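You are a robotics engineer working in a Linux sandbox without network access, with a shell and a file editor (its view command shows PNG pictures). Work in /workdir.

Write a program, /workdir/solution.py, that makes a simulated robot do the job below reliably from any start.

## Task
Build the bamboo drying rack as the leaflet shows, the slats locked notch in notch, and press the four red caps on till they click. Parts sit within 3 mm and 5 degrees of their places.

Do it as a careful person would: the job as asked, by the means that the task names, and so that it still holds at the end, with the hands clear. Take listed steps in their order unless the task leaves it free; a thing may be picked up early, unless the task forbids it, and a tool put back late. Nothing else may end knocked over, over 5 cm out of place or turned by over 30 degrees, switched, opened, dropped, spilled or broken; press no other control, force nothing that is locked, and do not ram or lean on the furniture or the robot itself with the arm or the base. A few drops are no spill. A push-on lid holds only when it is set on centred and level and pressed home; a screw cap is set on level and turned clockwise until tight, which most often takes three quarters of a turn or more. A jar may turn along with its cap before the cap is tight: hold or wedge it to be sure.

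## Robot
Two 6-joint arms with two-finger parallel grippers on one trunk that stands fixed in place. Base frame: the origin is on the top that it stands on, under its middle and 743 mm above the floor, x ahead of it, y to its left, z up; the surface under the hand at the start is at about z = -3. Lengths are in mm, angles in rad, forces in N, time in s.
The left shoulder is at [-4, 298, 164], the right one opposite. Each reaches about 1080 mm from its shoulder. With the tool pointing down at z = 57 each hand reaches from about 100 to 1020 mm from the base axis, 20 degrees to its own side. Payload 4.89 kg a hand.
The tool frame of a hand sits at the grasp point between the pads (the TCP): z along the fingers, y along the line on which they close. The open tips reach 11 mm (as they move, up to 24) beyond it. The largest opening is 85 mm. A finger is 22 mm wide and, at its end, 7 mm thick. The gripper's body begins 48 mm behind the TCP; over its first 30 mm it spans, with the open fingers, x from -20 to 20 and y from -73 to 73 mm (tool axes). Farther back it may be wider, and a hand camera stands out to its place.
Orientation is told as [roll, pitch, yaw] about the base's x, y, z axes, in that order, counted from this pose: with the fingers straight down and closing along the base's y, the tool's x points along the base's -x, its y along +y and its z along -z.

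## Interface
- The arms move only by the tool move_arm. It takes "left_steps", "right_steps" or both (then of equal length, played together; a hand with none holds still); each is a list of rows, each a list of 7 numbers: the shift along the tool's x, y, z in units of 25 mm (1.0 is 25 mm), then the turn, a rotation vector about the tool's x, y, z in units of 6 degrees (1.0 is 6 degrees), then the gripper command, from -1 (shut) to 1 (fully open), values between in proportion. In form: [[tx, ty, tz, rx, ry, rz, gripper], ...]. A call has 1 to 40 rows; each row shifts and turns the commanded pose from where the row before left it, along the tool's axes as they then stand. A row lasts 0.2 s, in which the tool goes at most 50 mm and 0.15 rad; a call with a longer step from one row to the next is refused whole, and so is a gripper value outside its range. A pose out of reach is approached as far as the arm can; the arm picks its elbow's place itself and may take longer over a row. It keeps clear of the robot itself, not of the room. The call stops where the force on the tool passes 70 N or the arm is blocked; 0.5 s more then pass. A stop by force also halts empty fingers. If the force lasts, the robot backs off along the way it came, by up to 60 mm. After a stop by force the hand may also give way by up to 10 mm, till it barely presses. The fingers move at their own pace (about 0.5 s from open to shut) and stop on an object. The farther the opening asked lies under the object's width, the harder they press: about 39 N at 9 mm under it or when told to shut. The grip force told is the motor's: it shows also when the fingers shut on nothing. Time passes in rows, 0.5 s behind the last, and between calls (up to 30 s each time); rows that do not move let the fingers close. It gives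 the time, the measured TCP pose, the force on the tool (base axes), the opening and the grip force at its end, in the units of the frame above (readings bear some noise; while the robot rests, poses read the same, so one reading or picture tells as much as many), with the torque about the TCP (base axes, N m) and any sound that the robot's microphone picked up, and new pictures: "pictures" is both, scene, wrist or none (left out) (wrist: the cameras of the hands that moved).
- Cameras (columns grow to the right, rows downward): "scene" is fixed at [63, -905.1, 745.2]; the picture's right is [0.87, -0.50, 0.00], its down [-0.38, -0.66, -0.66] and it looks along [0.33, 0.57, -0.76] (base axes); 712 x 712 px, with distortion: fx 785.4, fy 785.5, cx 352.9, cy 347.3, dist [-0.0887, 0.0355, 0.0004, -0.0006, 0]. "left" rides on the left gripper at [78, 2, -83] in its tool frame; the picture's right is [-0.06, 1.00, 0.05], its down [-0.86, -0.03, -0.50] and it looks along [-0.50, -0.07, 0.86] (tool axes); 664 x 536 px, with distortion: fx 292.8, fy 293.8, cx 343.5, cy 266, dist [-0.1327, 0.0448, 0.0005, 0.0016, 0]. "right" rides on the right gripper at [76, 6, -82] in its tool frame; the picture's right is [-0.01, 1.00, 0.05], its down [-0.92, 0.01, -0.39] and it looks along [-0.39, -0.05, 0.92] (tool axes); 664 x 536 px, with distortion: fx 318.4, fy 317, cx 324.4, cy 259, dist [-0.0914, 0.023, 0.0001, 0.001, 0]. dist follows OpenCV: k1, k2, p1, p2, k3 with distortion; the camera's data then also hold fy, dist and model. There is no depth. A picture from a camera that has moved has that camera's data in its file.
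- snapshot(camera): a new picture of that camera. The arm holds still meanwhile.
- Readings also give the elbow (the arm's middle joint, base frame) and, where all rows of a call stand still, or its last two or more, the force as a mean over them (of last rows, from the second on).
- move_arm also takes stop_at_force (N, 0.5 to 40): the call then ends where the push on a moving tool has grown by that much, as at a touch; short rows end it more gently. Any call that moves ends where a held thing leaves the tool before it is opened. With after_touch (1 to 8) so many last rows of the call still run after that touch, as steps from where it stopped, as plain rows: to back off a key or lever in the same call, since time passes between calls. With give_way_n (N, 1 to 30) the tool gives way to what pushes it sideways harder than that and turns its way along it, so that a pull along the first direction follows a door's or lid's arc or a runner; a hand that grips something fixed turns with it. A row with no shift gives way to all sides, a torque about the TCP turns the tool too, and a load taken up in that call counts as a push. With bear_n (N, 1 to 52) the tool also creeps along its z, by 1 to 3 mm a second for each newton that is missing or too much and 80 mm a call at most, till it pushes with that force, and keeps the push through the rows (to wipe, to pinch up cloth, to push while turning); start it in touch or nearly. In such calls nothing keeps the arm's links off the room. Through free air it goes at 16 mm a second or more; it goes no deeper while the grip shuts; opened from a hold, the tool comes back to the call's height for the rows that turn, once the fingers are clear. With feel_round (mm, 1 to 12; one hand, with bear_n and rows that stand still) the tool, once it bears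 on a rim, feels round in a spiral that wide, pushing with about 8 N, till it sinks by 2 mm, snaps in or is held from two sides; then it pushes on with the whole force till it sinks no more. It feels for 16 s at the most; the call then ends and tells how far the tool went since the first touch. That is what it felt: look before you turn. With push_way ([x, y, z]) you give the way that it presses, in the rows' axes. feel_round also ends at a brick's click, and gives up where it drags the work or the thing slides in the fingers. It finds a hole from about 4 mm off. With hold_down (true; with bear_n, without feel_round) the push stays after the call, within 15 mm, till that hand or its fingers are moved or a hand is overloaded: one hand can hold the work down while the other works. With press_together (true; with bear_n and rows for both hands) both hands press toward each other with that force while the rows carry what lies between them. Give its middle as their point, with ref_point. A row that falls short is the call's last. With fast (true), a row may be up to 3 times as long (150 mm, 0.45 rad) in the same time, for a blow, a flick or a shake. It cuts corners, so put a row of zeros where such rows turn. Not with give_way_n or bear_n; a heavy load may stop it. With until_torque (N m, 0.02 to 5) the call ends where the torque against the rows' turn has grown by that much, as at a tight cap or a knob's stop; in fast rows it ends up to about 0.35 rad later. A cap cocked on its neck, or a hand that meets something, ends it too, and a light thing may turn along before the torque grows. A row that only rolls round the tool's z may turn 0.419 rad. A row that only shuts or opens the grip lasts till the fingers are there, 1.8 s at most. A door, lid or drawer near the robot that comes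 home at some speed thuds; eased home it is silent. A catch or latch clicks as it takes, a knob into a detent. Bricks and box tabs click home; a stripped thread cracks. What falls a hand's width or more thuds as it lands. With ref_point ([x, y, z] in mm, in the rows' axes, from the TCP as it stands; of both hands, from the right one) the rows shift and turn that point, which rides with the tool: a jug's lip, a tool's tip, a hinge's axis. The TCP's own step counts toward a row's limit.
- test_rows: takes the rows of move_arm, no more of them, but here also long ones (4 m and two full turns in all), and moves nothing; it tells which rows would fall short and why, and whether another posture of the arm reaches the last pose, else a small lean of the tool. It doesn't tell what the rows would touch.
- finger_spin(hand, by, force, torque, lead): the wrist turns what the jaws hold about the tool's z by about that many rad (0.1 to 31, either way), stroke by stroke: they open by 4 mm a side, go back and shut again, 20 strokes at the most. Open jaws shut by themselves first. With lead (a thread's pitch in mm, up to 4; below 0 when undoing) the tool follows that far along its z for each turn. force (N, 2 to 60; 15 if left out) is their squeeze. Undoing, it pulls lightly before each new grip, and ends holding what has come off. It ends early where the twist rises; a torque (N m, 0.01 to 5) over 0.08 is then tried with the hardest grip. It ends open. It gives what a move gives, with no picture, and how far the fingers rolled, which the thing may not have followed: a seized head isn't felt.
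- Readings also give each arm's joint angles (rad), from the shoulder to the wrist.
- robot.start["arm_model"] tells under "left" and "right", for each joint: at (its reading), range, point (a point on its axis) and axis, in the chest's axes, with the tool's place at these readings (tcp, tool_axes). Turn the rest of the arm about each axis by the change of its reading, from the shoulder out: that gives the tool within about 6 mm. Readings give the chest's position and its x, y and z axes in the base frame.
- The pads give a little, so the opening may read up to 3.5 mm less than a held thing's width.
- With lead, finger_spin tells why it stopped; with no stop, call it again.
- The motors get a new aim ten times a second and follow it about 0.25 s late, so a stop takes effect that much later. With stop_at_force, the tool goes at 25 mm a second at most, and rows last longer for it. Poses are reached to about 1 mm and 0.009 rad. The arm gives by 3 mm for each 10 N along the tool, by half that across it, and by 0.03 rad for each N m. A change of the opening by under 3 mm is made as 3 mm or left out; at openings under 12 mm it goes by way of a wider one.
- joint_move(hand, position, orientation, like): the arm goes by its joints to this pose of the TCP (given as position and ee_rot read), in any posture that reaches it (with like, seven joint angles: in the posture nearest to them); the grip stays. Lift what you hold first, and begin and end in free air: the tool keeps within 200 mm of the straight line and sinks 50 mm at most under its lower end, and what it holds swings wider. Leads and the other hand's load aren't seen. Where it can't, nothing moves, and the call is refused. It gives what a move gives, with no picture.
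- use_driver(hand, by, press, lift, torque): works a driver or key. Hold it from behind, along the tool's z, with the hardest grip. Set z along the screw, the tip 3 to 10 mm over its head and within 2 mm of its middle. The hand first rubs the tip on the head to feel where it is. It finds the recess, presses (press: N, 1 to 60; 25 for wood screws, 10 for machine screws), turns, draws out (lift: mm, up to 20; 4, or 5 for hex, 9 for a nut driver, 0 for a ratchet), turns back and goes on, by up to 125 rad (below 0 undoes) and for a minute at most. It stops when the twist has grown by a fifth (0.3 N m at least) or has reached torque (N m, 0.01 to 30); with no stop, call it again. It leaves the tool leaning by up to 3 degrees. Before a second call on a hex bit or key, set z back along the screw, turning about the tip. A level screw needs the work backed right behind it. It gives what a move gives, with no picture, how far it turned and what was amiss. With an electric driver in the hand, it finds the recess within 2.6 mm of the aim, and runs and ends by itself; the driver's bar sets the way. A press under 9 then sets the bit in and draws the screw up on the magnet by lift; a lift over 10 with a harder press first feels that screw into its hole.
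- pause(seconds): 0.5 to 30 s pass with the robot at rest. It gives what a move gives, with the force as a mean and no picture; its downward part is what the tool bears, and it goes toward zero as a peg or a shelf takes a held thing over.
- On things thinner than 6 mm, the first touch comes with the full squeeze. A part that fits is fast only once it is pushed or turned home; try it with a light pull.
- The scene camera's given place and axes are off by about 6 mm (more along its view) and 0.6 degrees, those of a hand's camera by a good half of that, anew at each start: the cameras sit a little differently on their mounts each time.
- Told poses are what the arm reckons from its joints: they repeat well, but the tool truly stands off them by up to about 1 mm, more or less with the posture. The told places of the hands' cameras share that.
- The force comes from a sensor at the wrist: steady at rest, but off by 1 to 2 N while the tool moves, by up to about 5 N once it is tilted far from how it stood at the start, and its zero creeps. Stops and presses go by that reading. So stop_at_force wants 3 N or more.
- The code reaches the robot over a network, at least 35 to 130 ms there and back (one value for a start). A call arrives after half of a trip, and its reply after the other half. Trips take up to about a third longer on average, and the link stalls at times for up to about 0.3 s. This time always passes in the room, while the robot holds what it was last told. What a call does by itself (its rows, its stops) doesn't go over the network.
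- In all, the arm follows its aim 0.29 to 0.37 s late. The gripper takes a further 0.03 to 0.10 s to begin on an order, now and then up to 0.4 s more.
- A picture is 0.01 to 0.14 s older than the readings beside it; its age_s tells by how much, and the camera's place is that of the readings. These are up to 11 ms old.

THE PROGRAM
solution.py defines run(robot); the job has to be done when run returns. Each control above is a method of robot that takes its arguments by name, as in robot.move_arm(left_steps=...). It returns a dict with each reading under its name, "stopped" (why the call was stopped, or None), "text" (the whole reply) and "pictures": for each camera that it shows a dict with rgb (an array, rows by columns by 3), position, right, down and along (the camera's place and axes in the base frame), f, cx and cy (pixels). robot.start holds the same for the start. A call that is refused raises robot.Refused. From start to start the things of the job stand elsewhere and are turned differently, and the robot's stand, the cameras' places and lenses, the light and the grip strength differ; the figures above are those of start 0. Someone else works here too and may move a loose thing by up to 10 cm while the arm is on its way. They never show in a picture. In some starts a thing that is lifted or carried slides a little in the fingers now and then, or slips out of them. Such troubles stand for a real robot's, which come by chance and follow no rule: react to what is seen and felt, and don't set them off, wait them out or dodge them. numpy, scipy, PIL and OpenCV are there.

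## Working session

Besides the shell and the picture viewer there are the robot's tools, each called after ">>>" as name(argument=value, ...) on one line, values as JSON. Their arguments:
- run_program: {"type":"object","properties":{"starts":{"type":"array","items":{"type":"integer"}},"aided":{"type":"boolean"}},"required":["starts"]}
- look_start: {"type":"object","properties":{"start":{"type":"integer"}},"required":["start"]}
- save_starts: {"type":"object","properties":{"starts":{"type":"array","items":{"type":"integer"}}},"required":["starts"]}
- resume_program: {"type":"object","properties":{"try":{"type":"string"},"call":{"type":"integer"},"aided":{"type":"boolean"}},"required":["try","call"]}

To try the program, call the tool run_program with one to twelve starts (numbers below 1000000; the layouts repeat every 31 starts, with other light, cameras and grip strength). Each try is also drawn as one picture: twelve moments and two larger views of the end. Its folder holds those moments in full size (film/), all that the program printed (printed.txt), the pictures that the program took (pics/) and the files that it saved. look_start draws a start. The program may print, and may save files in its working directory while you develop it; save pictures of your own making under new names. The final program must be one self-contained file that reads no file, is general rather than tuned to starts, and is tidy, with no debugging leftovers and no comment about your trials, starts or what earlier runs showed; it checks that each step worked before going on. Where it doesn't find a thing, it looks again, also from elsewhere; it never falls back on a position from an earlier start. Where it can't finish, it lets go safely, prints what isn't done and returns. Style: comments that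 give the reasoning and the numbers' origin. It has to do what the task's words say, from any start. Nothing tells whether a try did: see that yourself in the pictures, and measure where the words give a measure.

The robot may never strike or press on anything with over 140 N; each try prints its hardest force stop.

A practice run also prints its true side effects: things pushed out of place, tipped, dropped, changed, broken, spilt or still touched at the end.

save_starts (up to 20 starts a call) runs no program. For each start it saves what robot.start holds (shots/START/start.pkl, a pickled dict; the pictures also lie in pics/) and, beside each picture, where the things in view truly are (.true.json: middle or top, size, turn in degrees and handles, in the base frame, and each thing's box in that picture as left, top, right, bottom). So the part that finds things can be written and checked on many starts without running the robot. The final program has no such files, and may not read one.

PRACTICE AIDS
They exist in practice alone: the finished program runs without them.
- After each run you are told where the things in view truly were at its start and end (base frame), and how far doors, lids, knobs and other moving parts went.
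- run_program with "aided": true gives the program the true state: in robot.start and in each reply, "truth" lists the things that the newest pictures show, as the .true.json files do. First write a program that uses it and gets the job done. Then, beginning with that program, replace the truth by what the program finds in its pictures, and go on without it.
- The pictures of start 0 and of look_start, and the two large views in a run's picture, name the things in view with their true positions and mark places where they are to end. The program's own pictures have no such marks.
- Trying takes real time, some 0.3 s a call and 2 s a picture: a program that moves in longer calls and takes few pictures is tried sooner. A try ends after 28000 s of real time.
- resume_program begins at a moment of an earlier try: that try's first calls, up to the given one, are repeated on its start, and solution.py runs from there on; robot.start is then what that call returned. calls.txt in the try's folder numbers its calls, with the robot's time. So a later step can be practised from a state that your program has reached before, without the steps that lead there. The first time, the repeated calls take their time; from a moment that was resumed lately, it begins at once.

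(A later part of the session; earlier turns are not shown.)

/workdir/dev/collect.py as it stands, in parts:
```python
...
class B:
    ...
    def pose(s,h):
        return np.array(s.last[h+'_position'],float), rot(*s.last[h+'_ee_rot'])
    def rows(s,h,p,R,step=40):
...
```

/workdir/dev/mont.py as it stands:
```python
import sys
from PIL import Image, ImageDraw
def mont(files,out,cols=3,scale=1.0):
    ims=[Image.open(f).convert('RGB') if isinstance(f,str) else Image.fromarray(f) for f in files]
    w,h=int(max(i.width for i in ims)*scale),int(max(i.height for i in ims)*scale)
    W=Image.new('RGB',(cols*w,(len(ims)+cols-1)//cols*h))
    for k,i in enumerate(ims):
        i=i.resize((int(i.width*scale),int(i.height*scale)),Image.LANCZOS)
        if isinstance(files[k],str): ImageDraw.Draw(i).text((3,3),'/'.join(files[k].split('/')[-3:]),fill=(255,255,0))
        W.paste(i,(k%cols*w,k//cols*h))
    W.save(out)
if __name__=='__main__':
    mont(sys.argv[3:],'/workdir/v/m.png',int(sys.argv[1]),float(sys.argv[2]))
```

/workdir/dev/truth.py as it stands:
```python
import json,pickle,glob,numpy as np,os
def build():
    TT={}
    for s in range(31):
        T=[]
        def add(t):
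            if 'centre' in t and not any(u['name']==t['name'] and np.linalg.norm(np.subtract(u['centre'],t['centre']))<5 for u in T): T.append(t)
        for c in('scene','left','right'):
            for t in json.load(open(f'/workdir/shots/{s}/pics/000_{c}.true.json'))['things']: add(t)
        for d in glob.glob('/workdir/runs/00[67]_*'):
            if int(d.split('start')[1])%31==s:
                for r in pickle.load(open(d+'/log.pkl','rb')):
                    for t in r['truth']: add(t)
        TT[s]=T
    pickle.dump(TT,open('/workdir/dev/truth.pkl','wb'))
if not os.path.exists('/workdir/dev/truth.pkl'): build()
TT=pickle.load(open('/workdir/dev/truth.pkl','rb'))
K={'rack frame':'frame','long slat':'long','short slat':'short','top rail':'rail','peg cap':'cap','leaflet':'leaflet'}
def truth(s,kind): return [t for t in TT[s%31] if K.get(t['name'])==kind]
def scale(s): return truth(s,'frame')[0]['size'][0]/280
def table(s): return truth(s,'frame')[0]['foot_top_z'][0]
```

View /workdir/v/m.png

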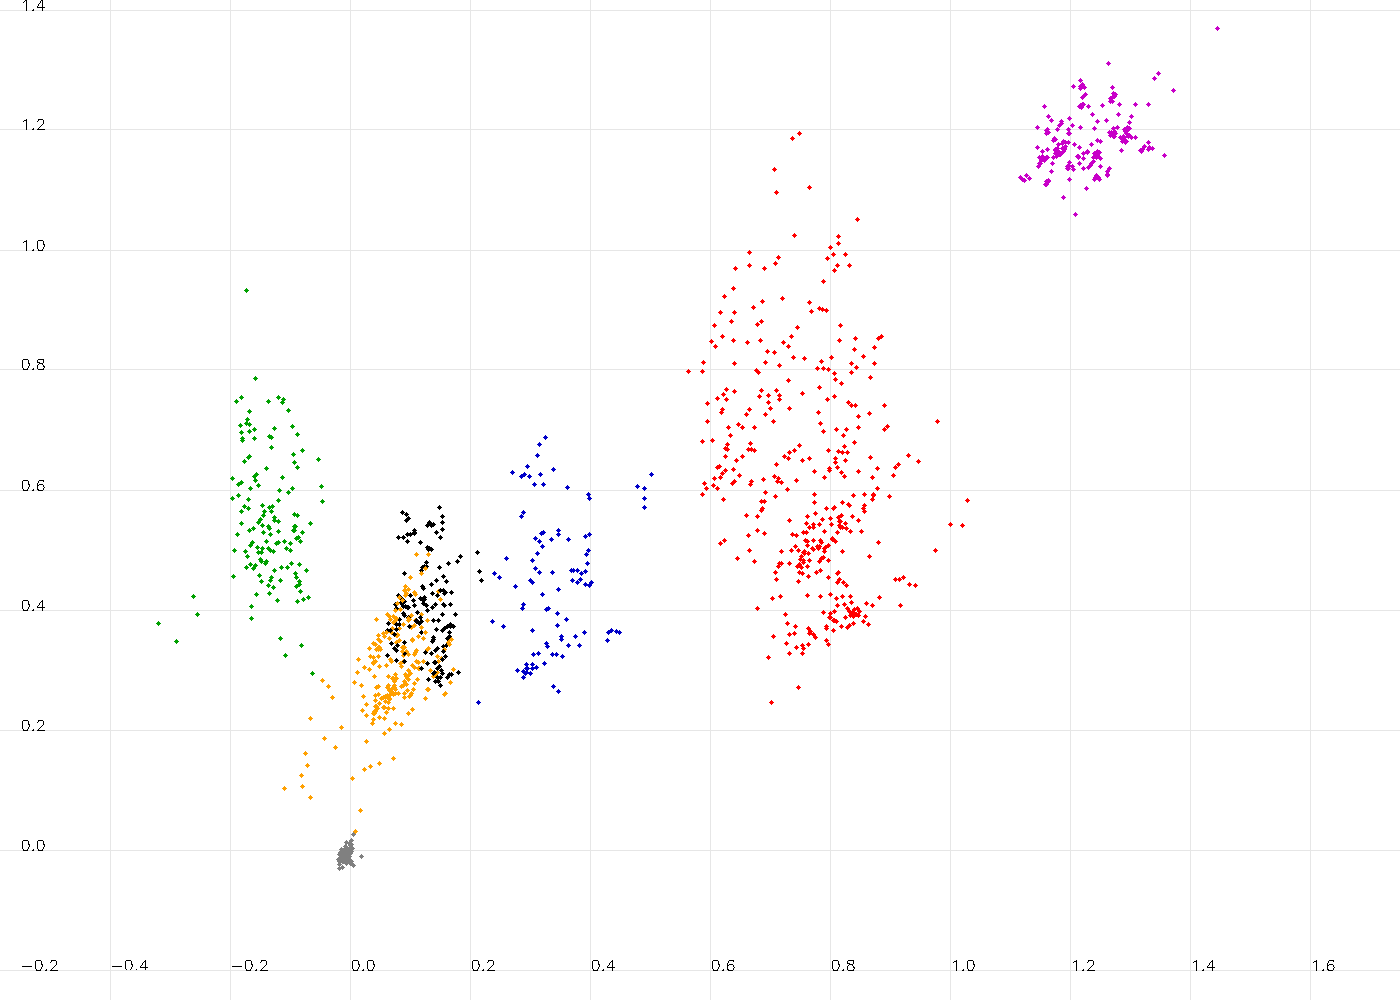

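```bash
cd /workdir; mkdir -p src; cat > src/a_geometry.py <<'E'
import itertools

import cv2
import numpy as np
from scipy.spatial.transform import Rotation

# ------------------------------------------------------------------ poses
# A pose is a 4 x 4 matrix; lengths are in mm, angles in rad.

UP = np.array([0.0, 0.0, 1.0])


def shift(x=0.0, y=0.0, z=0.0):
    pose = np.eye(4)
    pose[:3, 3] = x, y, z
    return pose


def turn(x=0.0, y=0.0, z=0.0):
    pose = np.eye(4)
    pose[:3, :3] = cv2.Rodrigues(np.array([x, y, z], float))[0]
    return pose


def inverse(pose):
    return np.linalg.inv(pose)


def apply(pose, points):
    return np.asarray(points, float) @ pose[:3, :3].T + pose[:3, 3]


def rotvec(pose):
    return Rotation.from_matrix(pose[:3, :3]).as_rotvec()


def heading(pose):
    return np.arctan2(pose[1, 0], pose[0, 0])


def wrap(angle):
    return (angle + np.pi) % (2 * np.pi) - np.pi


def norm(vectors):
    return np.linalg.norm(vectors, axis=-1)


def flat(x, y, z, yaw):
    return shift(x, y, z) @ turn(z=yaw)


def corners(low, high):
    return np.array(list(itertools.product(*zip(low, high))), float)


DOWN = np.diag([-1.0, 1.0, -1.0, 1.0])  # the tool's axes at roll = pitch = yaw = 0


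def tip_reach(opening):
    """How far the finger tips stand beyond the TCP: they swing on an arc, 11 mm open, 24 shut."""
    return np.interp(opening, [0, 15, 30, 45, 60, 75, 85], [23.8, 23.8, 23.0, 21.4, 18.6, 14.6, 11])


# ------------------------------------------------------------------ the kit
# Sizes are those of a kit whose frame is 280 x 220 mm, measured on close pictures of the
# parts. A kit differs from it by one common factor, which the program measures.
# A part's origin is the middle of its underside; its x runs along its length.

SIZE = {"frame": (280, 220, 56), "long": (269, 12, 16), "short": (209, 12, 16),
        "rail": (280, 20, 12), "cap": (18, 18, 16)}
LONG_SEATS = (-60, -20, 20, 60)  # y of the pockets in the frame's short sides
SHORT_SEATS = (-75, -25, 25, 75)  # x of the pockets in its long sides
PEG_X, PEG_Y = 125, 100
SEAT_Z = {"long": 10, "short": 14, "rail": 30, "cap": 42}  # a seated part's underside
MOUTH_Z = {"long": 26, "short": 30, "rail": 56, "cap": 56}  # where it first meets its seat
NOTCH = 7.0  # half the width of a notch or pocket, to the middle of its chamfer


def teeth(half_length, notches):
    """The stretches of a bar that are left between its notches."""
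    cuts = [-half_length] + [n + side * NOTCH for n in notches for side in (-1, 1)] + [half_length]
    return list(zip(cuts[::2], cuts[1::2]))


def boxes_of(kind):
    """A part as a union of boxes, each a lower and an upper corner."""
    if kind == "frame":
        half = [[(-140, 90, 0), (140, 110, 14)], [(-140, 105, 0), (140, 110, 30)],
                [(120, -90, 0), (140, 90, 10)], [(135, -90, 0), (140, 90, 26)]]
        half += [[(a, 90, 0), (b, 105, 30)] for a, b in teeth(140, SHORT_SEATS)]
        half += [[(120, a, 0), (135, b, 26)] for a, b in teeth(90, LONG_SEATS)]
        half = np.array(half, float)
        return np.sort(np.concatenate([half, half * [-1, -1, 1]]), axis=1)
    x, y, z = np.array(SIZE[kind]) / [2, 2, 1]
    if kind == "long":
        return np.array([[(-x, -y, 0), (x, y, 10)]]
                        + [[(a, -y, 10), (b, y, z)] for a, b in teeth(x, SHORT_SEATS)])
    if kind == "short":
        return np.array([[(-x, -y, 6), (x, y, z)]]
                        + [[(a, -y, 0), (b, y, 6)] for a, b in teeth(x, LONG_SEATS)])
    return np.array([[(-x, -y, 0), (x, y, z)]])


def within(boxes, points):
    return ((points[:, None] > boxes[:, 0]) & (points[:, None] < boxes[:, 1])).all(2).any(1)


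def ring(radius, z, count=24):
    angles = np.arange(count) * 2 * np.pi / count
    return np.c_[radius * np.cos(angles), radius * np.sin(angles), np.full(count, z)]


def edges_of(kind):
    """Points on the part's convex edges, each with the normals of the two faces that meet there."""
    boxes, axes, found = boxes_of(kind), np.eye(3), []
    for index, box in enumerate(boxes):
        for along, i, j in itertools.product(range(3), (0, 1), (0, 1)):
            u, v = (along + 1) % 3, (along + 2) % 3
            first, second = axes[u] * (2 * i - 1), axes[v] * (2 * j - 1)
            low, high = box[:, along]
            points = np.zeros((int(np.sqrt(high - low) * 1.3 + (high - low) / 12), 3))
            points[:, along] = np.linspace(low + 2.05, high - 2.05, len(points))
            points[:, u], points[:, v] = box[i, u], box[j, v]
            bare = ~within(boxes[:index], points - 0.1 * (first + second))
            for probe in (first - second, second - first, first + second):
                bare &= ~within(boxes, points + 0.1 * probe)
            found += [(point, first, second) for point in points[bare]]
    if kind == "rail":
        for x, spoke in itertools.product((-PEG_X, PEG_X), ring(1, 0, 12)):
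            found.append((spoke * HOLE_RADIUS + [x, 0, SIZE[kind][2]], UP, -spoke))
    return np.array(found).transpose(1, 0, 2)


HOLE_RADIUS = 4.5
BOXES = {kind: boxes_of(kind) for kind in SIZE}
EDGES = {kind: edges_of(kind) for kind in SIZE}
CAP_SKIN = np.concatenate([ring(9, 0), ring(9, 13.5), ring(7, 16)])  # a drum with a bevelled top


class Body:
    """A part of the kit, or the frame, at a pose."""

    def __init__(self, kind, pose, scale):
        self.kind, self.pose, self.scale = kind, pose, scale
        self.match = 0.0  # the share of its edges in view that the last fit found
        self.spread = np.full(6, np.inf)  # that fit's uncertainty, in the body's own axes

    @property
    def size(self):
        return np.array(SIZE[self.kind]) * self.scale

    @property
    def middle(self):
        return apply(self.pose, [0, 0, self.size[2] / 2])

    @property
    def ends(self):
        length, _, height = self.size
        return apply(self.pose, [[-length / 2, 0, height / 2], [length / 2, 0, height / 2]])

    def at(self, pose):
        return Body(self.kind, pose, self.scale)

    def place(self, points):
        return apply(self.pose, np.asarray(points) * self.scale)

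    def hulls(self):
        if self.kind == "cap":
            return [self.place(CAP_SKIN)]
        hulls = [corners(*box) for box in BOXES[self.kind]]
        if self.kind == "frame":
            hulls += [corners((x - 4, y - 4, 30), (x + 4, y + 4, 56))
                      for x in (-PEG_X, PEG_X) for y in (-PEG_Y, PEG_Y)]
        return [self.place(hull) for hull in hulls]

    def hides(self, eye, points):
        """Which points this body hides from the eye (the slab test of rays against boxes)."""
        local = inverse(self.pose)
        eye, points = apply(local, eye) / self.scale, apply(local, points) / self.scale
        boxes = BOXES[self.kind] + np.array([[0.15], [-0.15]])  # so that no edge hides itself
        reach = (boxes - eye)[None] / (points - eye + 1e-9)[:, None, None]
        enter, leave = reach.min(2).max(2), reach.max(2).min(2)
        return ((enter < leave) & (enter < 1) & (leave > 0)).any(1)


E
cat > src/b_vision.py <<'E'
# ------------------------------------------------------------------ pictures

def ramp(values, zero, one):
    return np.clip((values - zero) / (one - zero), 0, 1)


def hand_hulls(opening):
    """The gripper as convex pieces in the tool's frame: per side a pad, a finger and its links."""
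    y, z = opening / 2, tip_reach(opening)
    side = [corners((-11, y, z - 38), (11, y + 7.5, z)),
            np.r_[corners((-8, y + 3, z - 18), (8, y + 13, z - 17)),
                  corners((-14, y + 1, z - 52), (14, y + 16, z - 36))],
            np.r_[corners((-19.5, y + 1, z - 52), (19.5, y + 15, z - 38)),
                  corners((-19.5, 6, -70), (19.5, 22, -56))],
            np.r_[corners((-14, y + 8, z - 52), (14, y + 18, z - 38)),
                  corners((-14, 20, -75), (14, 45 + y * 0.66, z - 58))]]
    return side + [hull * [1, -1, 1] for hull in side] + [corners((-24, -45, -70), (24, 45, -48))]


class Picture:
    """A hand camera's picture, freed of lens distortion, with its colours told from the table's."""

    BORDER = 50  # px added all round, to keep what the undistortion pushes outward

    def __init__(self, data, hand, tool, opening, mount_error):
        self.hand, self.tool = hand, tool
        self.told = np.eye(4)
        self.told[:3] = np.c_[data["right"], data["down"], data["along"], data["position"]]
        self.told[:3, :3] = Rotation.from_matrix(self.told[:3, :3]).as_matrix()
        self.pose = self.told @ mount_error
        self.focal = np.array([data["f"], data.get("fy", data["f"])])
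        self.centre = np.array([data["cx"], data["cy"]]) + self.BORDER
        lens, pinhole = np.diag([*self.focal, 1]), np.diag([*self.focal, 1])
        lens[:2, 2], pinhole[:2, 2] = self.centre - self.BORDER, self.centre
        raw = np.asarray(data["rgb"], np.float32)
        rows, columns = raw.shape[:2]
        u, v = cv2.initUndistortRectifyMap(
            lens, np.array(data.get("dist", np.zeros(5)), float), None, pinhole,
            (columns + 2 * self.BORDER, rows + 2 * self.BORDER), cv2.CV_32FC1)
        self.rgb = cv2.remap(raw, u, v, cv2.INTER_CUBIC, borderMode=cv2.BORDER_REPLICATE).clip(0, 255)
        self.clear = (u > 2) & (u < columns - 3) & (v > 2) & (v < rows - 3)
        self.clear &= ~self.cover([apply(tool, hull) for hull in hand_hulls(opening)], 3)

        # Logarithms of channel ratios stay the same in light and shade. The grey table fills most
        # of any picture, so their commonest value is the table's and stands for "no colour".
        soft = cv2.GaussianBlur(self.rgb, (0, 0), 0.8)
        red, green, blue = np.log(soft + 8).transpose(2, 0, 1)
        chroma = np.dstack([red - green, (red + green) / 2 - blue])
        sample = chroma[self.clear][::11]
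        grey = np.median(sample, axis=0)
        for radius in (0.2, 0.12, 0.08, 0.06, 0.06):
            gap = norm(sample - grey)
            grey = sample[gap <= max(radius, gap.min())].mean(0)
        self.redness, self.yellowness = (chroma - grey).transpose(2, 0, 1)
        self.glare = soft[..., :2].min(2) > 235  # pale slats in full light lose their colour
        # Brightness and two colour differences, for finding edges.
        self.channels = self.rgb @ np.float32([[0.3, 1.5, 0.6], [0.6, -1.5, 0.6], [0.1, 0, -1.2]])

    @property
    def eye(self):
        return self.pose[:3, 3]

    def project(self, points):
        local = (points - self.eye) @ self.pose[:3, :3]
        return local[..., :2] / np.maximum(local[..., 2:], 5) * self.focal + self.centre

    def cover(self, hulls, margin=0):
        """The pixels that these convex pieces cover."""
        mask = np.zeros(self.rgb.shape[:2], np.uint8)
        for hull in hulls:
            cv2.fillConvexPoly(mask, cv2.convexHull(self.project(hull).round().astype(np.int32)), 1)
        return cv2.dilate(mask, np.ones((2 * margin + 1,) * 2, np.uint8)) > 0

    def likeness(self, kind):
        """0 to 1 for each pixel: has it this kind's colour? The limits lie in the gaps between the
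        kinds' rednesses: green -0.2 to -0.05, bare bamboo 0 to 0.2, rails 0.25 to 0.5, caps over 0.55."""
        red, yellow = self.redness, self.yellowness
        if kind == "cap":
            return ramp(red, 0.42, 0.6)
        if kind == "rail":
            return ramp(red - 0.2 * np.maximum(yellow, 0), 0.07, 0.17) * ramp(red, 0.7, 0.55)
        if kind == "short":
            return ramp(yellow, 0.15, 0.35) * ramp(red, 0.01, -0.05)
        bamboo = ramp(yellow, 0.08, 0.22) * ramp(red, -0.06, -0.01) * ramp(red, 0.32, 0.22)
        return np.maximum(bamboo, self.glare) if kind == "long" else bamboo

    @staticmethod
    def sample(image, pixels):
        pixels = np.float32(pixels)
        return cv2.remap(np.float32(image), pixels[..., 0], pixels[..., 1], cv2.INTER_LINEAR)


# ------------------------------------------------------------------ fitting a body to its edges

def outline(body, picture, others):
    """The body's edge points in view, their outward normals in the picture, and which of them
    stand against the background (the rest have more of the body behind them)."""
    if body.kind == "cap":
        skin = body.place(CAP_SKIN)
        skin = skin[cv2.convexHull(np.float32(picture.project(skin)), returnPoints=False)[:, 0]]
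        steps = np.roll(skin, -1, axis=0) - skin
        points = np.concatenate([skin + share * steps for share in (0.25, 0.75)])
        along, outward = np.tile(steps / norm(steps)[:, None], (2, 1)), points - body.middle
        outward /= norm(outward)[:, None]
        against = np.ones(len(points), bool)
    else:
        points, first, second = EDGES[body.kind]
        points, first, second = body.place(points), *(n @ body.pose[:3, :3].T for n in (first, second))
        sight = picture.eye - points
        facing = np.array([(normal * sight).sum(1) > 0 for normal in (first, second)])
        keep = facing.any(0)
        keep[keep] = ~body.hides(picture.eye, points[keep])
        points, along, outward = points[keep], np.cross(first, second)[keep], (first + second)[keep]
        behind = points + outward + (points - picture.eye) * 3
        against = ~facing.all(0)[keep] & ~body.hides(picture.eye, behind + outward * 3)
    pixels = picture.project(points)
    normals = (picture.project(points + 0.1 * along) - pixels)[:, ::-1] * [1, -1]
    stretch = norm(normals) * 10 * norm(points - picture.eye) / picture.focal[0]
    normals /= norm(normals)[:, None] + 1e-12
    normals *= np.where(((picture.project(points + 0.1 * outward) - pixels) * normals).sum(1) < 0, -1, 1)[:, None]
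    flanks = pixels[:, None] + normals[:, None] * np.array([[-2.5], [2.5]])
    keep = stretch > 0.3  # an edge seen end on has no direction
    if len(points):
        keep &= picture.sample(picture.clear, flanks).min(1) > 0.99
    for other in others:
        keep &= ~other.hides(picture.eye, points) & ~other.hides(picture.eye, points + 1.5 * outward)
    return points[keep], normals[keep], against[keep]


def find_edges(picture, pixels, normals, reach, likeness=None):
    """How far along its normal each edge truly lies (px), and whether one was found there.

    With a likeness map it is the place where the body's colour ends, which is coarse but can't be
    mistaken; without, it is the nearest sharp step in brightness or colour, to a tenth of a pixel."""
    offsets = np.arange(-reach - 3, reach + 3.25, 0.5)
    line = pixels[:, None] + normals[:, None] * offsets[:, None]
    sideways = (normals[:, ::-1] * [1, -1])[:, None]
    image = picture.channels if likeness is None else likeness
    profile = sum(picture.sample(image, line + k * sideways) for k in (-2, -1, 0, 1, 2)) / 5
    if likeness is None:
        step = norm(profile[:, 7:-5] - profile[:, 5:-7] + 0.5 * (profile[:, 8:-4] - profile[:, 4:-8]))
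        step /= profile[..., 0].mean(1, keepdims=True) + 25
        least = 0.06  # about three times the grain
    else:
        sums = np.cumsum(profile, axis=1)
        step = (sums[:, 5:-7] + sums[:, 6:-6] - sums[:, :-12] - sums[:, 11:-1]) / 5
        least = 0.25
    offsets = offsets[6:-6]
    step = step * (picture.sample(picture.clear, line[:, 6:-6]) > 0.99)
    peaks = (step[:, 1:-1] >= step[:, :-2]) & (step[:, 1:-1] > step[:, 2:])
    best = (step[:, 1:-1] * peaks / (1 + (offsets[1:-1] / reach) ** 2)).argmax(1) + 1
    rows = np.arange(len(best))
    before, here, after = (step[rows, best + k] for k in (-1, 0, 1))
    between = np.clip(0.5 * (after - before) / np.maximum(2 * here - before - after, 1e-6), -1, 1)
    return offsets[best] + 0.5 * between, peaks[rows, best - 1] & (here > least)


def edge_equations(body, picture, others, reach, by_colour):
    """Edge points, the px that each moves per mm of its shift, the px it should move, and if found."""
    points, normals, against = outline(body, picture, others)
    if by_colour:
        points, normals = points[against], normals[against]
    if not len(points):
        return points, points, np.zeros(0), np.zeros(0, bool)
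    pixels = picture.project(points)
    slopes = np.stack([((picture.project(points + 0.01 * axis) - pixels) * normals).sum(1) * 100
                       for axis in np.eye(3)], axis=1)
    likeness = picture.likeness(body.kind) if by_colour else None
    return points, slopes, *find_edges(picture, pixels, normals, reach, likeness)


def twist_slopes(pose, points, slopes):
    """The px that the points move per shift along, and turn about, the axes of a pose."""
    return np.c_[slopes @ pose[:3, :3], np.cross(points - pose[:3, 3], slopes) @ pose[:3, :3]]


def twist(six):
    return shift(*six[:3]) @ turn(*six[3:6])


def untwist(pose):
    return np.r_[pose[:3, 3], rotvec(pose)]


EDGE_NOISE = 1.0  # px; well over one point's scatter, since points along an edge err together


def solve(slopes, misses, found, reach, so_far, slack):
    """One robust least-squares step, with each unknown tied to its first value by its slack."""
    step = np.zeros(len(slack))
    for width in reach * np.array([2, 1, 0.5, 0.3, 0.2, 0.2]):
        weights = found / (1 + ((misses - slopes @ step) / width) ** 2) ** 2 / EDGE_NOISE ** 2
        normal = slopes.T @ (slopes * weights[:, None]) + np.diag(slack ** -2.0)
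        step = np.linalg.solve(normal, slopes.T @ (weights * misses) - so_far / slack ** 2)
    return step, np.sqrt(np.diag(np.linalg.inv(normal)))


def fit(body, pictures, slack, others=(), reach=8, scale_slack=1e-6):
    """The body moved onto its edges in the pictures, searching from `reach` px down to 2."""
    first, body, slack = body, body.at(body.pose), np.r_[slack, scale_slack]
    rounds = [(r, True) for r in (40, 24, 16, 8, 8, 4) if r <= reach] + [(3, False), (2, False), (2, False)]
    for reach, by_colour in rounds:
        equations = [edge_equations(body, picture, others, reach, by_colour) for picture in pictures]
        points, slopes, misses, found = (np.concatenate(column) for column in zip(*equations))
        growth = ((points - body.pose[:3, 3]) * slopes).sum(1) / body.scale
        slopes = np.c_[twist_slopes(body.pose, points, slopes), growth]
        so_far = np.r_[untwist(inverse(first.pose) @ body.pose), body.scale - first.scale]
        trust = 0.3 if by_colour else 1.0  # colour edges are the coarser ones
        step, spread = solve(slopes, misses, found * trust, reach, so_far, slack)
        body.pose, body.scale = body.pose @ twist(step), body.scale + step[6]
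    hits = found & (abs(misses - slopes @ step) < 1.0)
    body.match, body.spread = hits.sum() / max(len(hits), 20), spread[:6]
    return body


def calibrate(frame, pictures, mount_errors):
    """Fit the frame's pose and size, and the cameras' true places on the hands, to several views.

    The slacks are the robot's stated errors: a camera is told about 3 mm and 0.35 degrees off, and
    the arm reckons its own pose up to 1 mm off, differently in each posture."""
    hands, first = sorted({picture.hand for picture in pictures}), frame
    frame, postures = frame.at(frame.pose), np.zeros((len(pictures), 6))
    mounts = np.array([untwist(mount_errors[hand]) for hand in hands])
    slack = np.r_[30, 30, 10, 0.001, 0.001, 0.2, 0.05, [3, 3, 3, 0.007, 0.007, 0.007] * len(hands),
                  [0.4, 0.4, 0.4, 0.001, 0.001, 0.001] * len(pictures)]
    for reach, by_colour in ((8, True), (6, True), (3, False), (2, False), (2, False)):
        blocks = []
        for index, picture in enumerate(pictures):
            points, slopes, misses, found = edge_equations(frame, picture, (), reach, by_colour)
            block = np.zeros((len(points), len(slack)))
            block[:, :6] = twist_slopes(frame.pose, points, slopes)
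            block[:, 6] = ((points - frame.pose[:3, 3]) * slopes).sum(1) / frame.scale
            for column in (7 + 6 * hands.index(picture.hand), 7 + 6 * (len(hands) + index)):
                block[:, column:column + 6] = -twist_slopes(picture.pose, points, slopes)
            blocks.append((block, misses, found))
        slopes, misses, found = (np.concatenate(column) for column in zip(*blocks))
        so_far = np.r_[untwist(inverse(first.pose) @ frame.pose), frame.scale - first.scale,
                       mounts.ravel(), postures.ravel()]
        step, spread = solve(slopes, misses, found, reach, so_far, slack)
        frame.pose, frame.scale = frame.pose @ twist(step), frame.scale + step[6]
        mounts += step[7:].reshape(-1, 6)[:len(hands)]
        postures += step[7:].reshape(-1, 6)[len(hands):]
        for picture, posture in zip(pictures, postures):
            picture.pose = picture.told @ twist(mounts[hands.index(picture.hand)] + posture)
    frame.match = np.mean(found & (abs(misses - slopes @ step) < 1.0))
    frame.spread = spread[:6]
    frame.postures = postures  #DEV
    return frame, {hand: twist(mount) for hand, mount in zip(hands, mounts)}


# ------------------------------------------------------------------ finding bodies

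CELL = 2.0  # mm; the grid of the top-down maps


def top_down(picture, image, centre, radius, z, yaw=0.0):
    """The image as seen from straight above on the plane z; index [i, j] runs along the turned x, y."""
    steps = np.arange(-int(radius / CELL), int(radius / CELL) + 1) * CELL
    plane = inverse(picture.pose) @ flat(*centre, z, yaw) @ shift(steps[0], steps[0])
    camera = np.diag([*picture.focal, 1])
    camera[:2, 2] = picture.centre
    homography = camera @ (plane[:3, [1, 0, 3]] * [CELL, CELL, 1])
    return cv2.warpPerspective(image, homography, (len(steps),) * 2,
                               flags=cv2.INTER_LINEAR | cv2.WARP_INVERSE_MAP), steps


def patch_sum(view, length, width):
    """The sum of a top-down map over a rectangle round each cell, and the rectangle's cell count."""
    cells = [int(round((side / CELL - 1) / 2)) * 2 + 1 for side in (width, length)]
    return cv2.boxFilter(view, -1, cells, normalize=False, borderType=cv2.BORDER_CONSTANT), np.prod(cells)


def band_mean(view, outer, inner):
    """The mean of a top-down map between two rectangles round each cell."""
    (a, many), (b, few) = patch_sum(view, *outer), patch_sum(view, *inner)
    return (a - b) / (many - few)


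def votes(picture, kind, known=()):
    """+1 where the picture shows this kind's colour, -1 where it doesn't, 0 where it can't tell."""
    open_view = picture.clear & ~picture.cover([hull for body in known for hull in body.hulls()], 1)
    return np.float32((2 * picture.likeness(kind) - 1) * open_view)


def find_frame(picture, table, scales):
    """The likeliest place of the frame: a ring of bamboo colour with none just outside it."""
    image, best = votes(picture, "frame"), (-np.inf, None)
    for yaw in np.radians(np.arange(0, 180, 3)):
        view, steps = top_down(picture, image, picture.eye[:2], 420, table + 25, yaw)
        for scale in scales:
            outer = np.array(SIZE["frame"][:2]) * scale
            score = band_mean(view, outer, outer - 40 * scale) - 0.5 * band_mean(view, outer + 24, outer + 4)
            i, j = np.unravel_index(score.argmax(), score.shape)
            if score[i, j] > best[0]:
                pose = flat(*picture.eye[:2], table, yaw) @ shift(steps[i], steps[j])
                best = score[i, j], Body("frame", pose, scale)
    return best


E
cat > dev/lib.py <<'E'
import glob,pickle,sys,time
sys.path.insert(0,'/workdir/dev')
for f in sorted(glob.glob('/workdir/src/[a-z]_*.py')): exec(compile(open(f).read(),f,'exec'))
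import truth as TR
from mont import mont
np.set_printoptions(precision=2,suppress=True,linewidth=200)
def toolpose(r,h):
    T=np.eye(4);T[:3,:3]=Rotation.from_euler('xyz',r[h+'_ee_rot']).as_matrix();T[:3,3]=r[h+'_position'];return T@DOWN
def loadpics(d):
    return [Picture(c,h,toolpose(r,h),r[h+'_gripper_width'],np.eye(4)) for r in pickle.load(open(d+'/log.pkl','rb'))[1:] if 't' in r for h,c in r.get('pictures',{}).items() if h!='scene']
def draw(p,bodies,z=2,others=(),crop=None,mask=True):
    im=(255*(p.rgb/255)**0.8)
    if mask: im[~p.clear]=im[~p.clear]*0.8+[0,0,50]
    im=cv2.resize(im.clip(0,255).astype('uint8'),None,fx=z,fy=z,interpolation=cv2.INTER_CUBIC)
    for b in bodies:
        pts,n,ag=outline(b,p,[o for o in others if o is not b])
        if not len(pts): continue
        px=p.project(pts);m,f=find_edges(p,px,n,2)
        for q,a,ok in zip(px,ag,f&(abs(m)<1)):
            cv2.circle(im,tuple(int(round(((c+.5)*z-.5)*16)) for c in q),14,((0,255,255) if a else (0,0,255)) if ok else (255,0,0),-1,cv2.LINE_AA,4)
    if crop: im=im[crop[1]*z:crop[3]*z,crop[0]*z:crop[2]*z]
    return np.ascontiguousarray(im)
def show(ims,cols=2,scale=1): mont(ims,'/workdir/v/m.png',cols,scale)
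COL=sorted(glob.glob('/workdir/runs/00[67]_*'))
def sn(d): return int(d.rstrip('/').split('start')[1])
E
cat > dev/t1.py <<'E'
from lib import *
out={}
for d in COL:
    P=loadpics(d);t0=time.time();s=sn(d);tr=TR.truth(s,'frame')[0]
    sc,fr=max((find_frame(p,-5,(.93,.97,1.01,1.05,1.09)) for p in P[1:3]),key=lambda x:x[0]);t1=time.time()
    f2,me=calibrate(fr,P[1:],{'left':np.eye(4),'right':np.eye(4)})
    print(s,'%.2f'%sc,'t %.1f %.1f'%(t1-t0,time.time()-t1),fr.pose[:2,3]-tr['centre'][:2],'|',f2.pose[:3,3]-[*tr['centre'][:2],TR.table(s)],'%.1f'%((f2.scale-TR.scale(s))*280),'m%.2f'%f2.match,*[(untwist(m)*[1,1,1,1e3,1e3,1e3]).round(1) for m in me.values()],(f2.postures.std(0)*[1,1,1,1e3,1e3,1e3]).round(1))
    out[d]=(f2.pose,f2.scale,me,[p.pose for p in P])
pickle.dump(out,open('/tmp/cal.pkl','wb'))
show([draw(P[4],[f2],2),draw(P[9],[f2],2)],2,0.65)
E
cd dev; python3 t1.py
```

```text
13 1.30 t 1.5 0.7 [-2.7 -3.2] | [-0.54  0.39 -0.03] -0.5 m0.84 [-3.   2.2  1.7  3.4  3.5 -5.1] [ 3.  -2.3 -1.2 -0.9 -0.8 -1.4] [0.2 0.2 0.1 0.4 0.4 0.3]
15 1.27 t 1.3 0.7 [0.99 2.19] | [0.19 0.28 2.05] 0.3 m0.83 [ 1.1  0.1  3.5 -4.2 -2.3  4.4] [-1.5 -0.4 -2.6 -6.6  1.7 -2.9] [0.3 0.2 0.2 0.4 0.5 0.4]
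24 1.42 t 1.8 0.8 [ 8.35 -0.57] | [ 1.02  0.64 -1.77] 0.9 m0.77 [  1.   -3.7   1.5 -12.3  -0.1  -1.9] [-0.2  0.6 -8.6 -1.7 -5.6 -0.4] [0.3 0.3 0.3 0.4 0.6 0.4]
62 1.28 t 1.9 0.9 [-7.26  5.69] | [-0.12 -0.43  5.3 ] -0.9 m0.78 [ 1.9  0.1 -1.2 -0.8  4.7  0.9] [ 2.6  2.1  6.5 -3.9  4.4 -2.2] [0.1 0.1 0.2 0.2 0.2 0.2]
63 1.38 t 1.3 0.7 [-1.4  -0.21] | [-0.08  0.32 -0.68] 0.6 m0.88 [ 1.8  2.9  2.7 -4.2 -1.6 -1.7] [ 2.1 -2.5 -1.5 -1.7  1.7 -0.7] [0.1 0.1 0.1 0.2 0.2 0.3]
68 1.33 t 1.2 0.7 [-1.8  0.4] | [-0.26 -0.14 -0.03] -0.1 m0.77 [-1.  -1.9  2.9  0.3  2.6 -0.2] [-1.4  2.6  1.3  2.1 -0.1  5. ] [0.2 0.2 0.2 0.5 0.4 0.2]
70 1.42 t 1.3 0.7 [ 2.8 -0.3] | [ 0.28 -0.23  2.53] 0.5 m0.84 [-1.2  3.   1.9  2.2 -1.8 -1.1] [-2.3 -0.2 -1.3 -4.7 -1.7  1.1] [0.1 0.1 0.1 0.2 0.2 0.2]
71 1.40 t 1.2 0.7 [-4.1   0.65] | [-0.85 -0.14  2.13] -0.2 m0.79 [-1.   1.5  2.  -0.1  3.   6.3] [ 1.3  3.1  3.5  2.2 -0.1  7.5] [0.1 0.1 0.4 0.3 0.3 0.2]
79 1.34 t 1.2 1.0 [-3.12 -2.37] | [-0.01 -0.01  0.92] -0.1 m0.84 [ 3.9 -1.   0.7 -2.1 -2.7 12.1] [ 4.3 -0.8 -2.8  2.8  2.2 -0.5] [0.1 0.1 0.1 0.2 0.2 0.3]
82 1.37 t 1.8 0.7 [1.4  3.99] | [0.72 0.89 3.48] -0.8 m0.84 [ 0.9  2.  -0.7 -4.6 -2.5 -0.4] [  1.7   2.3   2.   -4.3  -1.1 -10.2] [0.3 0.1 0.2 0.3 0.6 0.5]
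83 1.23 t 1.2 0.7 [ 4.2  -0.84] | [-0.64  0.24  2.99] -0.3 m0.80 [-1.   4.   0.9 -2.4 -5.1 -1.2] [-5.9  1.7  5.5  6.9 -0.5  3. ] [0.1 0.2 0.2 0.4 0.2 0.1]
88 1.15 t 1.3 0.7 [3.88 2.47] | [0.17 0.52 0.88] 1.2 m0.79 [ 2.3  2.7  5.  -1.2  0.6  0.7] [ 0.1 -0.6 -0.4 -6.8 -8.  -8.6] [0.2 0.2 0.2 0.5 0.4 0.5]
90 1.18 t 1.3 0.8 [11.04  4.91] | [ 0.11  0.2  -0.04] 0.4 m0.81 [ 0.4  1.9  3.8  3.   3.5 -1.2] [-4.4 -0.9 -1.1 -9.7 -9.5  1.6] [0.2 0.2 0.3 0.3 0.4 0.2]
91 1.41 t 1.3 0.7 [0.3  0.25] | [-0.37  0.18  1.68] 0.6 m0.83 [-2.6 -0.6 -3.4 -1.3  3.3 -6.4] [-0.7 -0.7  5.4 -7.2 -3.8  6.6] [0.1 0.  0.1 0.3 0.3 0.3]
92 1.31 t 1.3 0.7 [1.78 0.91] | [-0.68  0.14  0.84] -1.4 m0.80 [ 0.8 -1.1 -1.   7.7  1.  -3.7] [-1.8  0.  -1.7 -5.2 -3.8 -0.2] [0.1 0.1 0.2 0.3 0.3 0.3]
```

View /workdir/v/m.png

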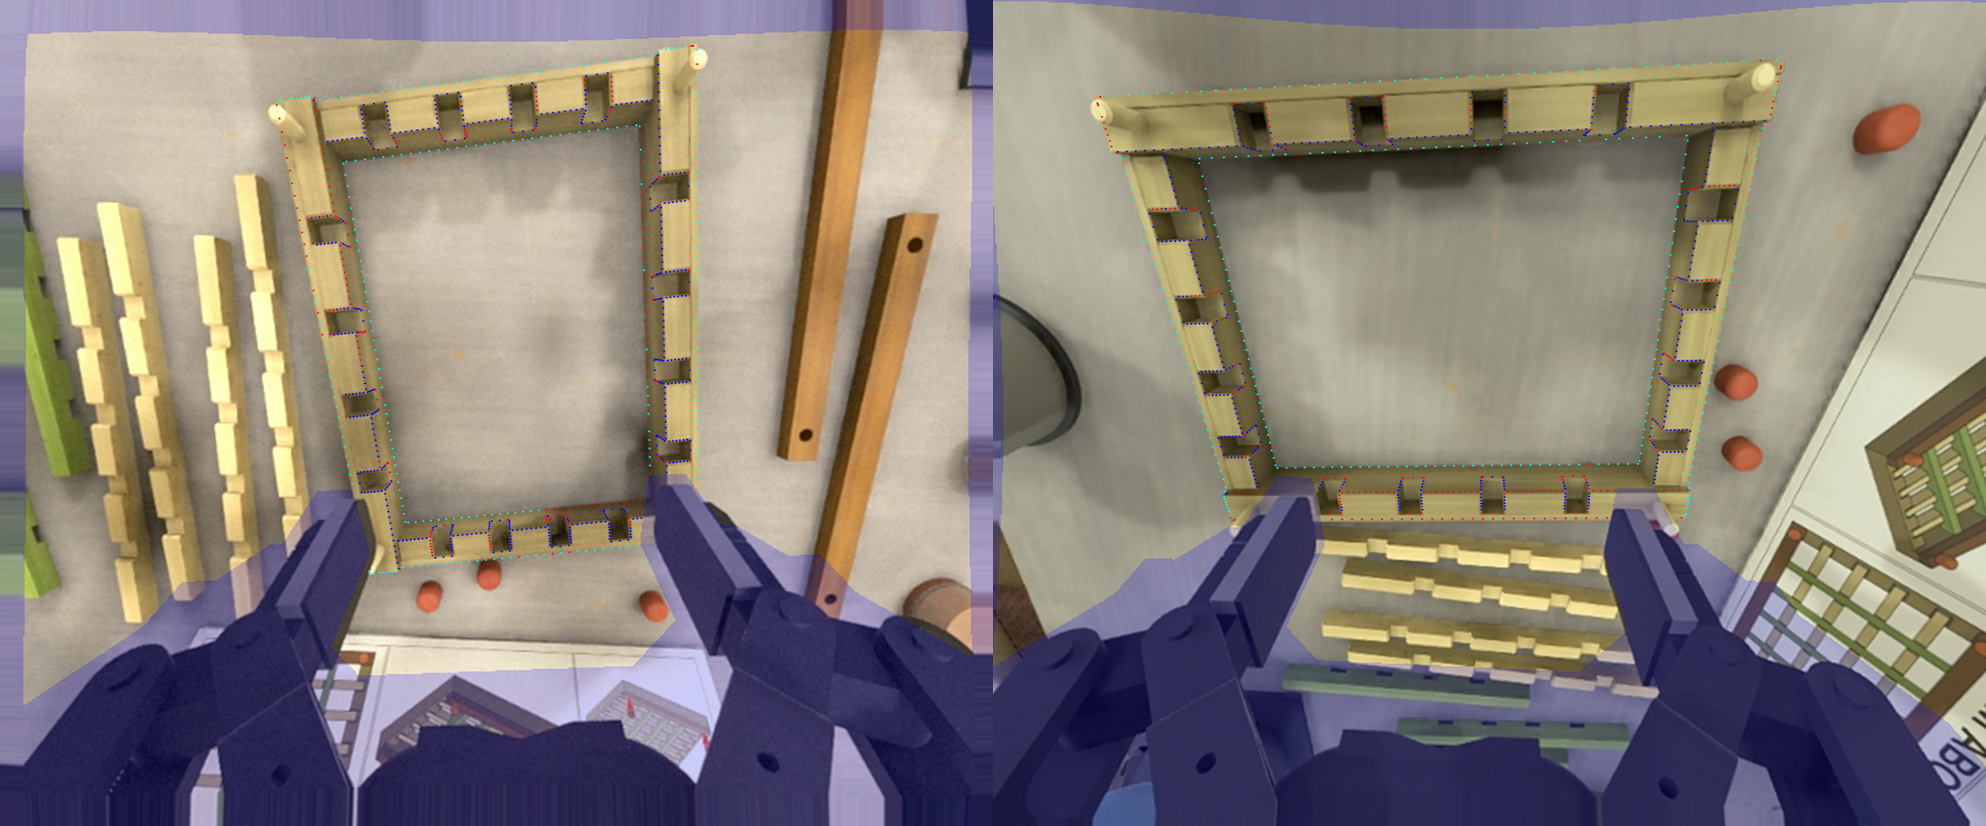

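```bash
cd /workdir/dev; cat > t2.py <<'E'
from lib import *
from collections import defaultdict
C=pickle.load(open('/tmp/cal.pkl','rb'))
G=defaultdict(list);ims=[]
def acc(b,p,others=()):
    pts,sl,m,f=edge_equations(b,p,others,3,False)
    if not len(pts):return
    loc=apply(inverse(b.pose),pts)/b.scale;sl=sl@b.pose[:3,:3]*b.scale
    E=EDGES[b.kind];idx=norm(loc[:,None]-E[0]).argmin(1)
    for q,s_,mm,ok,i in zip(loc,sl,m,f,idx):
        if not ok: continue
        sg=np.sign(q);sg[2]=1;al=abs(np.cross(E[1][i],E[2][i]))
        if b.kind=='rail' and i>=len(E[0])-24:
            G[('rail','hole')].append([s_[0]*sg[0],s_@-E[2][i],0,mm]);continue
        key=tuple('-' if a>.5 else float(abs(round(v,1))) for v,a in zip(q,al))
        G[(b.kind,key)].append([*(s_*sg*(1-al)),mm])
for d in COL:
    P=loadpics(d);s=sn(d);pose,sc,me,pp=C[d]
    for p,q in zip(P,pp):p.pose=q
    fr=Body('frame',pose,sc);V=[P[i] for i in(3,4,5,7,8,9)]
    for p in V:acc(fr,p)
    B=[Body(k,flat(*t['centre'][:2],pose[2,3],np.radians(t['yaw'])),sc) for k in('long','short','rail') for t in TR.truth(s,k)]
    for b in B:
        if norm(b.pose[:2,3]-pose[:2,3])>280:continue
        oth=[o for o in B+[fr] if o is not b]
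        b=fit(b,V,[3,3,.3,.001,.001,.03],oth,3)
        for p in V:acc(b,p,oth)
for k,v in sorted(G.items(),key=lambda kv:str(kv[0])):
    v=np.array(v)
    if len(v)<150:continue
    st,sp=solve(v[:,:3],v[:,3],np.ones(len(v)),3,np.zeros(3),np.ones(3)*3)
    print(k,len(v),st,'sd',np.where(sp>2.9,0,sp),'mad %.2f'%np.median(abs(v[:,3]-v[:,:3]@st)))
E
python3 t2.py
```

```text
('frame', ('-', 105.0, 30.0)) 2108 [ 0.   -0.05  1.99] sd [0.   0.08 0.21] mad 0.28
('frame', ('-', 110.0, 30.0)) 7173 [ 0.   -0.48  1.83] sd [0.   0.05 0.12] mad 0.35
('frame', ('-', 13.0, 26.0)) 2024 [ 0.    0.29 -0.46] sd [0.   0.03 0.25] mad 0.34
('frame', ('-', 27.0, 26.0)) 2019 [ 0.   -0.61 -0.19] sd [0.   0.03 0.25] mad 0.36
('frame', ('-', 53.0, 26.0)) 1983 [ 0.   -0.05 -0.29] sd [0.   0.06 0.27] mad 0.34
('frame', ('-', 67.0, 26.0)) 1937 [ 0.   -0.87  0.04] sd [0.   0.07 0.27] mad 0.37
('frame', ('-', 90.0, 0.0)) 6934 [ 0.    0.09 -1.73] sd [0.   0.05 0.15] mad 0.41
('frame', ('-', 90.0, 14.0)) 1993 [ 0.   -0.31  1.57] sd [0.   0.11 0.31] mad 0.65
('frame', ('-', 90.0, 30.0)) 9701 [ 0.   -0.14  1.78] sd [0.   0.04 0.1 ] mad 0.34
('frame', (120.0, '-', 0.0)) 5584 [-0.15  0.   -0.94] sd [0.04 0.   0.1 ] mad 0.17
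('frame', (120.0, '-', 10.0)) 2035 [ 0.    0.   -0.39] sd [0.07 0.   0.17] mad 0.22
('frame', (120.0, '-', 26.0)) 6694 [-0.04  0.    0.07] sd [0.03 0.   0.07] mad 0.13
('frame', (120.0, 13.0, '-')) 1603 [0.37 0.37 0.  ] sd [0.14 0.04 0.  ] mad 0.49
('frame', (120.0, 27.0, '-')) 1672 [-0.  -0.7  0. ] sd [0.13 0.04 0.  ] mad 0.53
('frame', (120.0, 53.0, '-')) 1561 [0.23 0.26 0.  ] sd [0.12 0.06 0.  ] mad 0.45
('frame', (120.0, 67.0, '-')) 1624 [ 0.07 -1.    0.  ] sd [0.13 0.08 0.  ] mad 0.62
('frame', (135.0, '-', 26.0)) 1914 [ 0.1   0.   -0.11] sd [0.08 0.   0.16] mad 0.16
('frame', (140.0, '-', 26.0)) 4896 [-0.56  0.    0.23] sd [0.06 0.   0.1 ] mad 0.16
('frame', (140.0, '-', 30.0)) 2283 [-0.25  0.    0.99] sd [0.09 0.   0.17] mad 0.27
('frame', (140.0, 90.0, '-')) 269 [0.62 0.96 0.  ] sd [0.36 0.27 0.  ] mad 0.76
('frame', (18.0, '-', 30.0)) 2160 [ 0.27  0.   -0.31] sd [0.02 0.   0.15] mad 0.32
('frame', (18.0, 90.0, '-')) 1310 [0.4 0.4 0. ] sd [0.03 0.09 0.  ] mad 0.38
('frame', (32.0, '-', 30.0)) 2159 [-0.35  0.    0.03] sd [0.03 0.   0.15] mad 0.27
('frame', (32.0, 90.0, '-')) 1455 [-0.56  0.35  0.  ] sd [0.04 0.09 0.  ] mad 0.48
('frame', (68.0, '-', 30.0)) 2119 [0.2  0.   0.56] sd [0.05 0.   0.15] mad 0.32
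('frame', (68.0, 90.0, '-')) 1356 [0.24 0.24 0.  ] sd [0.06 0.09 0.  ] mad 0.46
('frame', (82.0, '-', 30.0)) 2045 [-0.55  0.    0.59] sd [0.04 0.   0.14] mad 0.20
('frame', (82.0, 90.0, '-')) 1684 [-0.68  0.25  0.  ] sd [0.07 0.08 0.  ] mad 0.45
('long', ('-', 6.0, 0.0)) 4971 [ 0.   -0.34  0.14] sd [0.   0.07 0.1 ] mad 0.26
('long', ('-', 6.0, 10.0)) 2715 [0.   0.02 0.56] sd [0.   0.02 0.03] mad 0.24
('long', ('-', 6.0, 16.0)) 12798 [ 0.    0.06 -0.21] sd [0.   0.01 0.01] mad 0.23
('long', (134.5, '-', 16.0)) 757 [-0.4   0.   -1.91] sd [0.09 0.   0.2 ] mad 0.34
('long', (134.5, 6.0, '-')) 1260 [-0.51 -0.88  0.  ] sd [0.07 0.13 0.  ] mad 0.41
('long', (18.0, '-', 16.0)) 1263 [-0.41  0.   -2.52] sd [0.04 0.   0.17] mad 0.50
('long', (18.0, 6.0, '-')) 1101 [-0.04 -0.5   0.  ] sd [0.04 0.16 0.  ] mad 0.42
('long', (32.0, '-', 16.0)) 1284 [ 0.44  0.   -2.88] sd [0.04 0.   0.17] mad 0.48
('long', (32.0, 6.0, '-')) 1280 [-0.13 -0.62  0.  ] sd [0.04 0.13 0.  ] mad 0.48
('long', (68.0, '-', 16.0)) 1155 [-0.47  0.   -2.03] sd [0.06 0.   0.19] mad 0.48
('long', (68.0, 6.0, '-')) 854 [-0.16 -0.57  0.  ] sd [0.06 0.17 0.  ] mad 0.35
('long', (82.0, '-', 16.0)) 1122 [ 0.39  0.   -3.07] sd [0.06 0.   0.18] mad 0.48
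('long', (82.0, 6.0, '-')) 1253 [-0.2  -0.38  0.  ] sd [0.04 0.1  0.  ] mad 0.50
('rail', 'hole') 887 [-2.68 -0.66  0.  ] sd [0.08 0.05 0.  ] mad 0.38
('rail', ('-', 10.0, 0.0)) 3471 [ 0.   -0.64 -0.23] sd [0.   0.1  0.13] mad 0.22
('rail', ('-', 10.0, 12.0)) 6345 [ 0.   -0.1  -0.27] sd [0.   0.01 0.02] mad 0.23
('rail', (140.0, '-', 12.0)) 683 [ 0.46  0.   -1.83] sd [0.08 0.   0.24] mad 0.30
('rail', (140.0, 10.0, '-')) 546 [ 0.27 -1.47  0.  ] sd [0.09 0.21 0.  ] mad 0.33
('short', ('-', 6.0, 0.0)) 1334 [ 0.   -0.69 -0.33] sd [0.   0.21 0.26] mad 0.30
('short', ('-', 6.0, 16.0)) 1962 [ 0.  -0.  -0.2] sd [0.   0.03 0.03] mad 0.24
('short', ('-', 6.0, 6.0)) 290 [ 0.   -0.67 -1.13] sd [0.   0.43 0.53] mad 0.32
('short', (104.5, '-', 16.0)) 264 [-0.29  0.   -1.02] sd [0.1  0.   0.27] mad 0.23
('short', (104.5, 6.0, '-')) 436 [-0.43 -0.94  0.  ] sd [0.08 0.18 0.  ] mad 0.26
('short', (13.0, 6.0, '-')) 176 [ 0.17 -0.92  0.  ] sd [0.1  0.39 0.  ] mad 0.36
('short', (27.0, 6.0, '-')) 176 [-0.15 -1.29  0.  ] sd [0.1  0.38 0.  ] mad 0.31
('short', (53.0, 6.0, '-')) 177 [ 0.09 -1.33  0.  ] sd [0.11 0.32 0.  ] mad 0.37
('short', (67.0, 6.0, '-')) 175 [-0.13 -0.7   0.  ] sd [0.1 0.3 0. ] mad 0.24
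```

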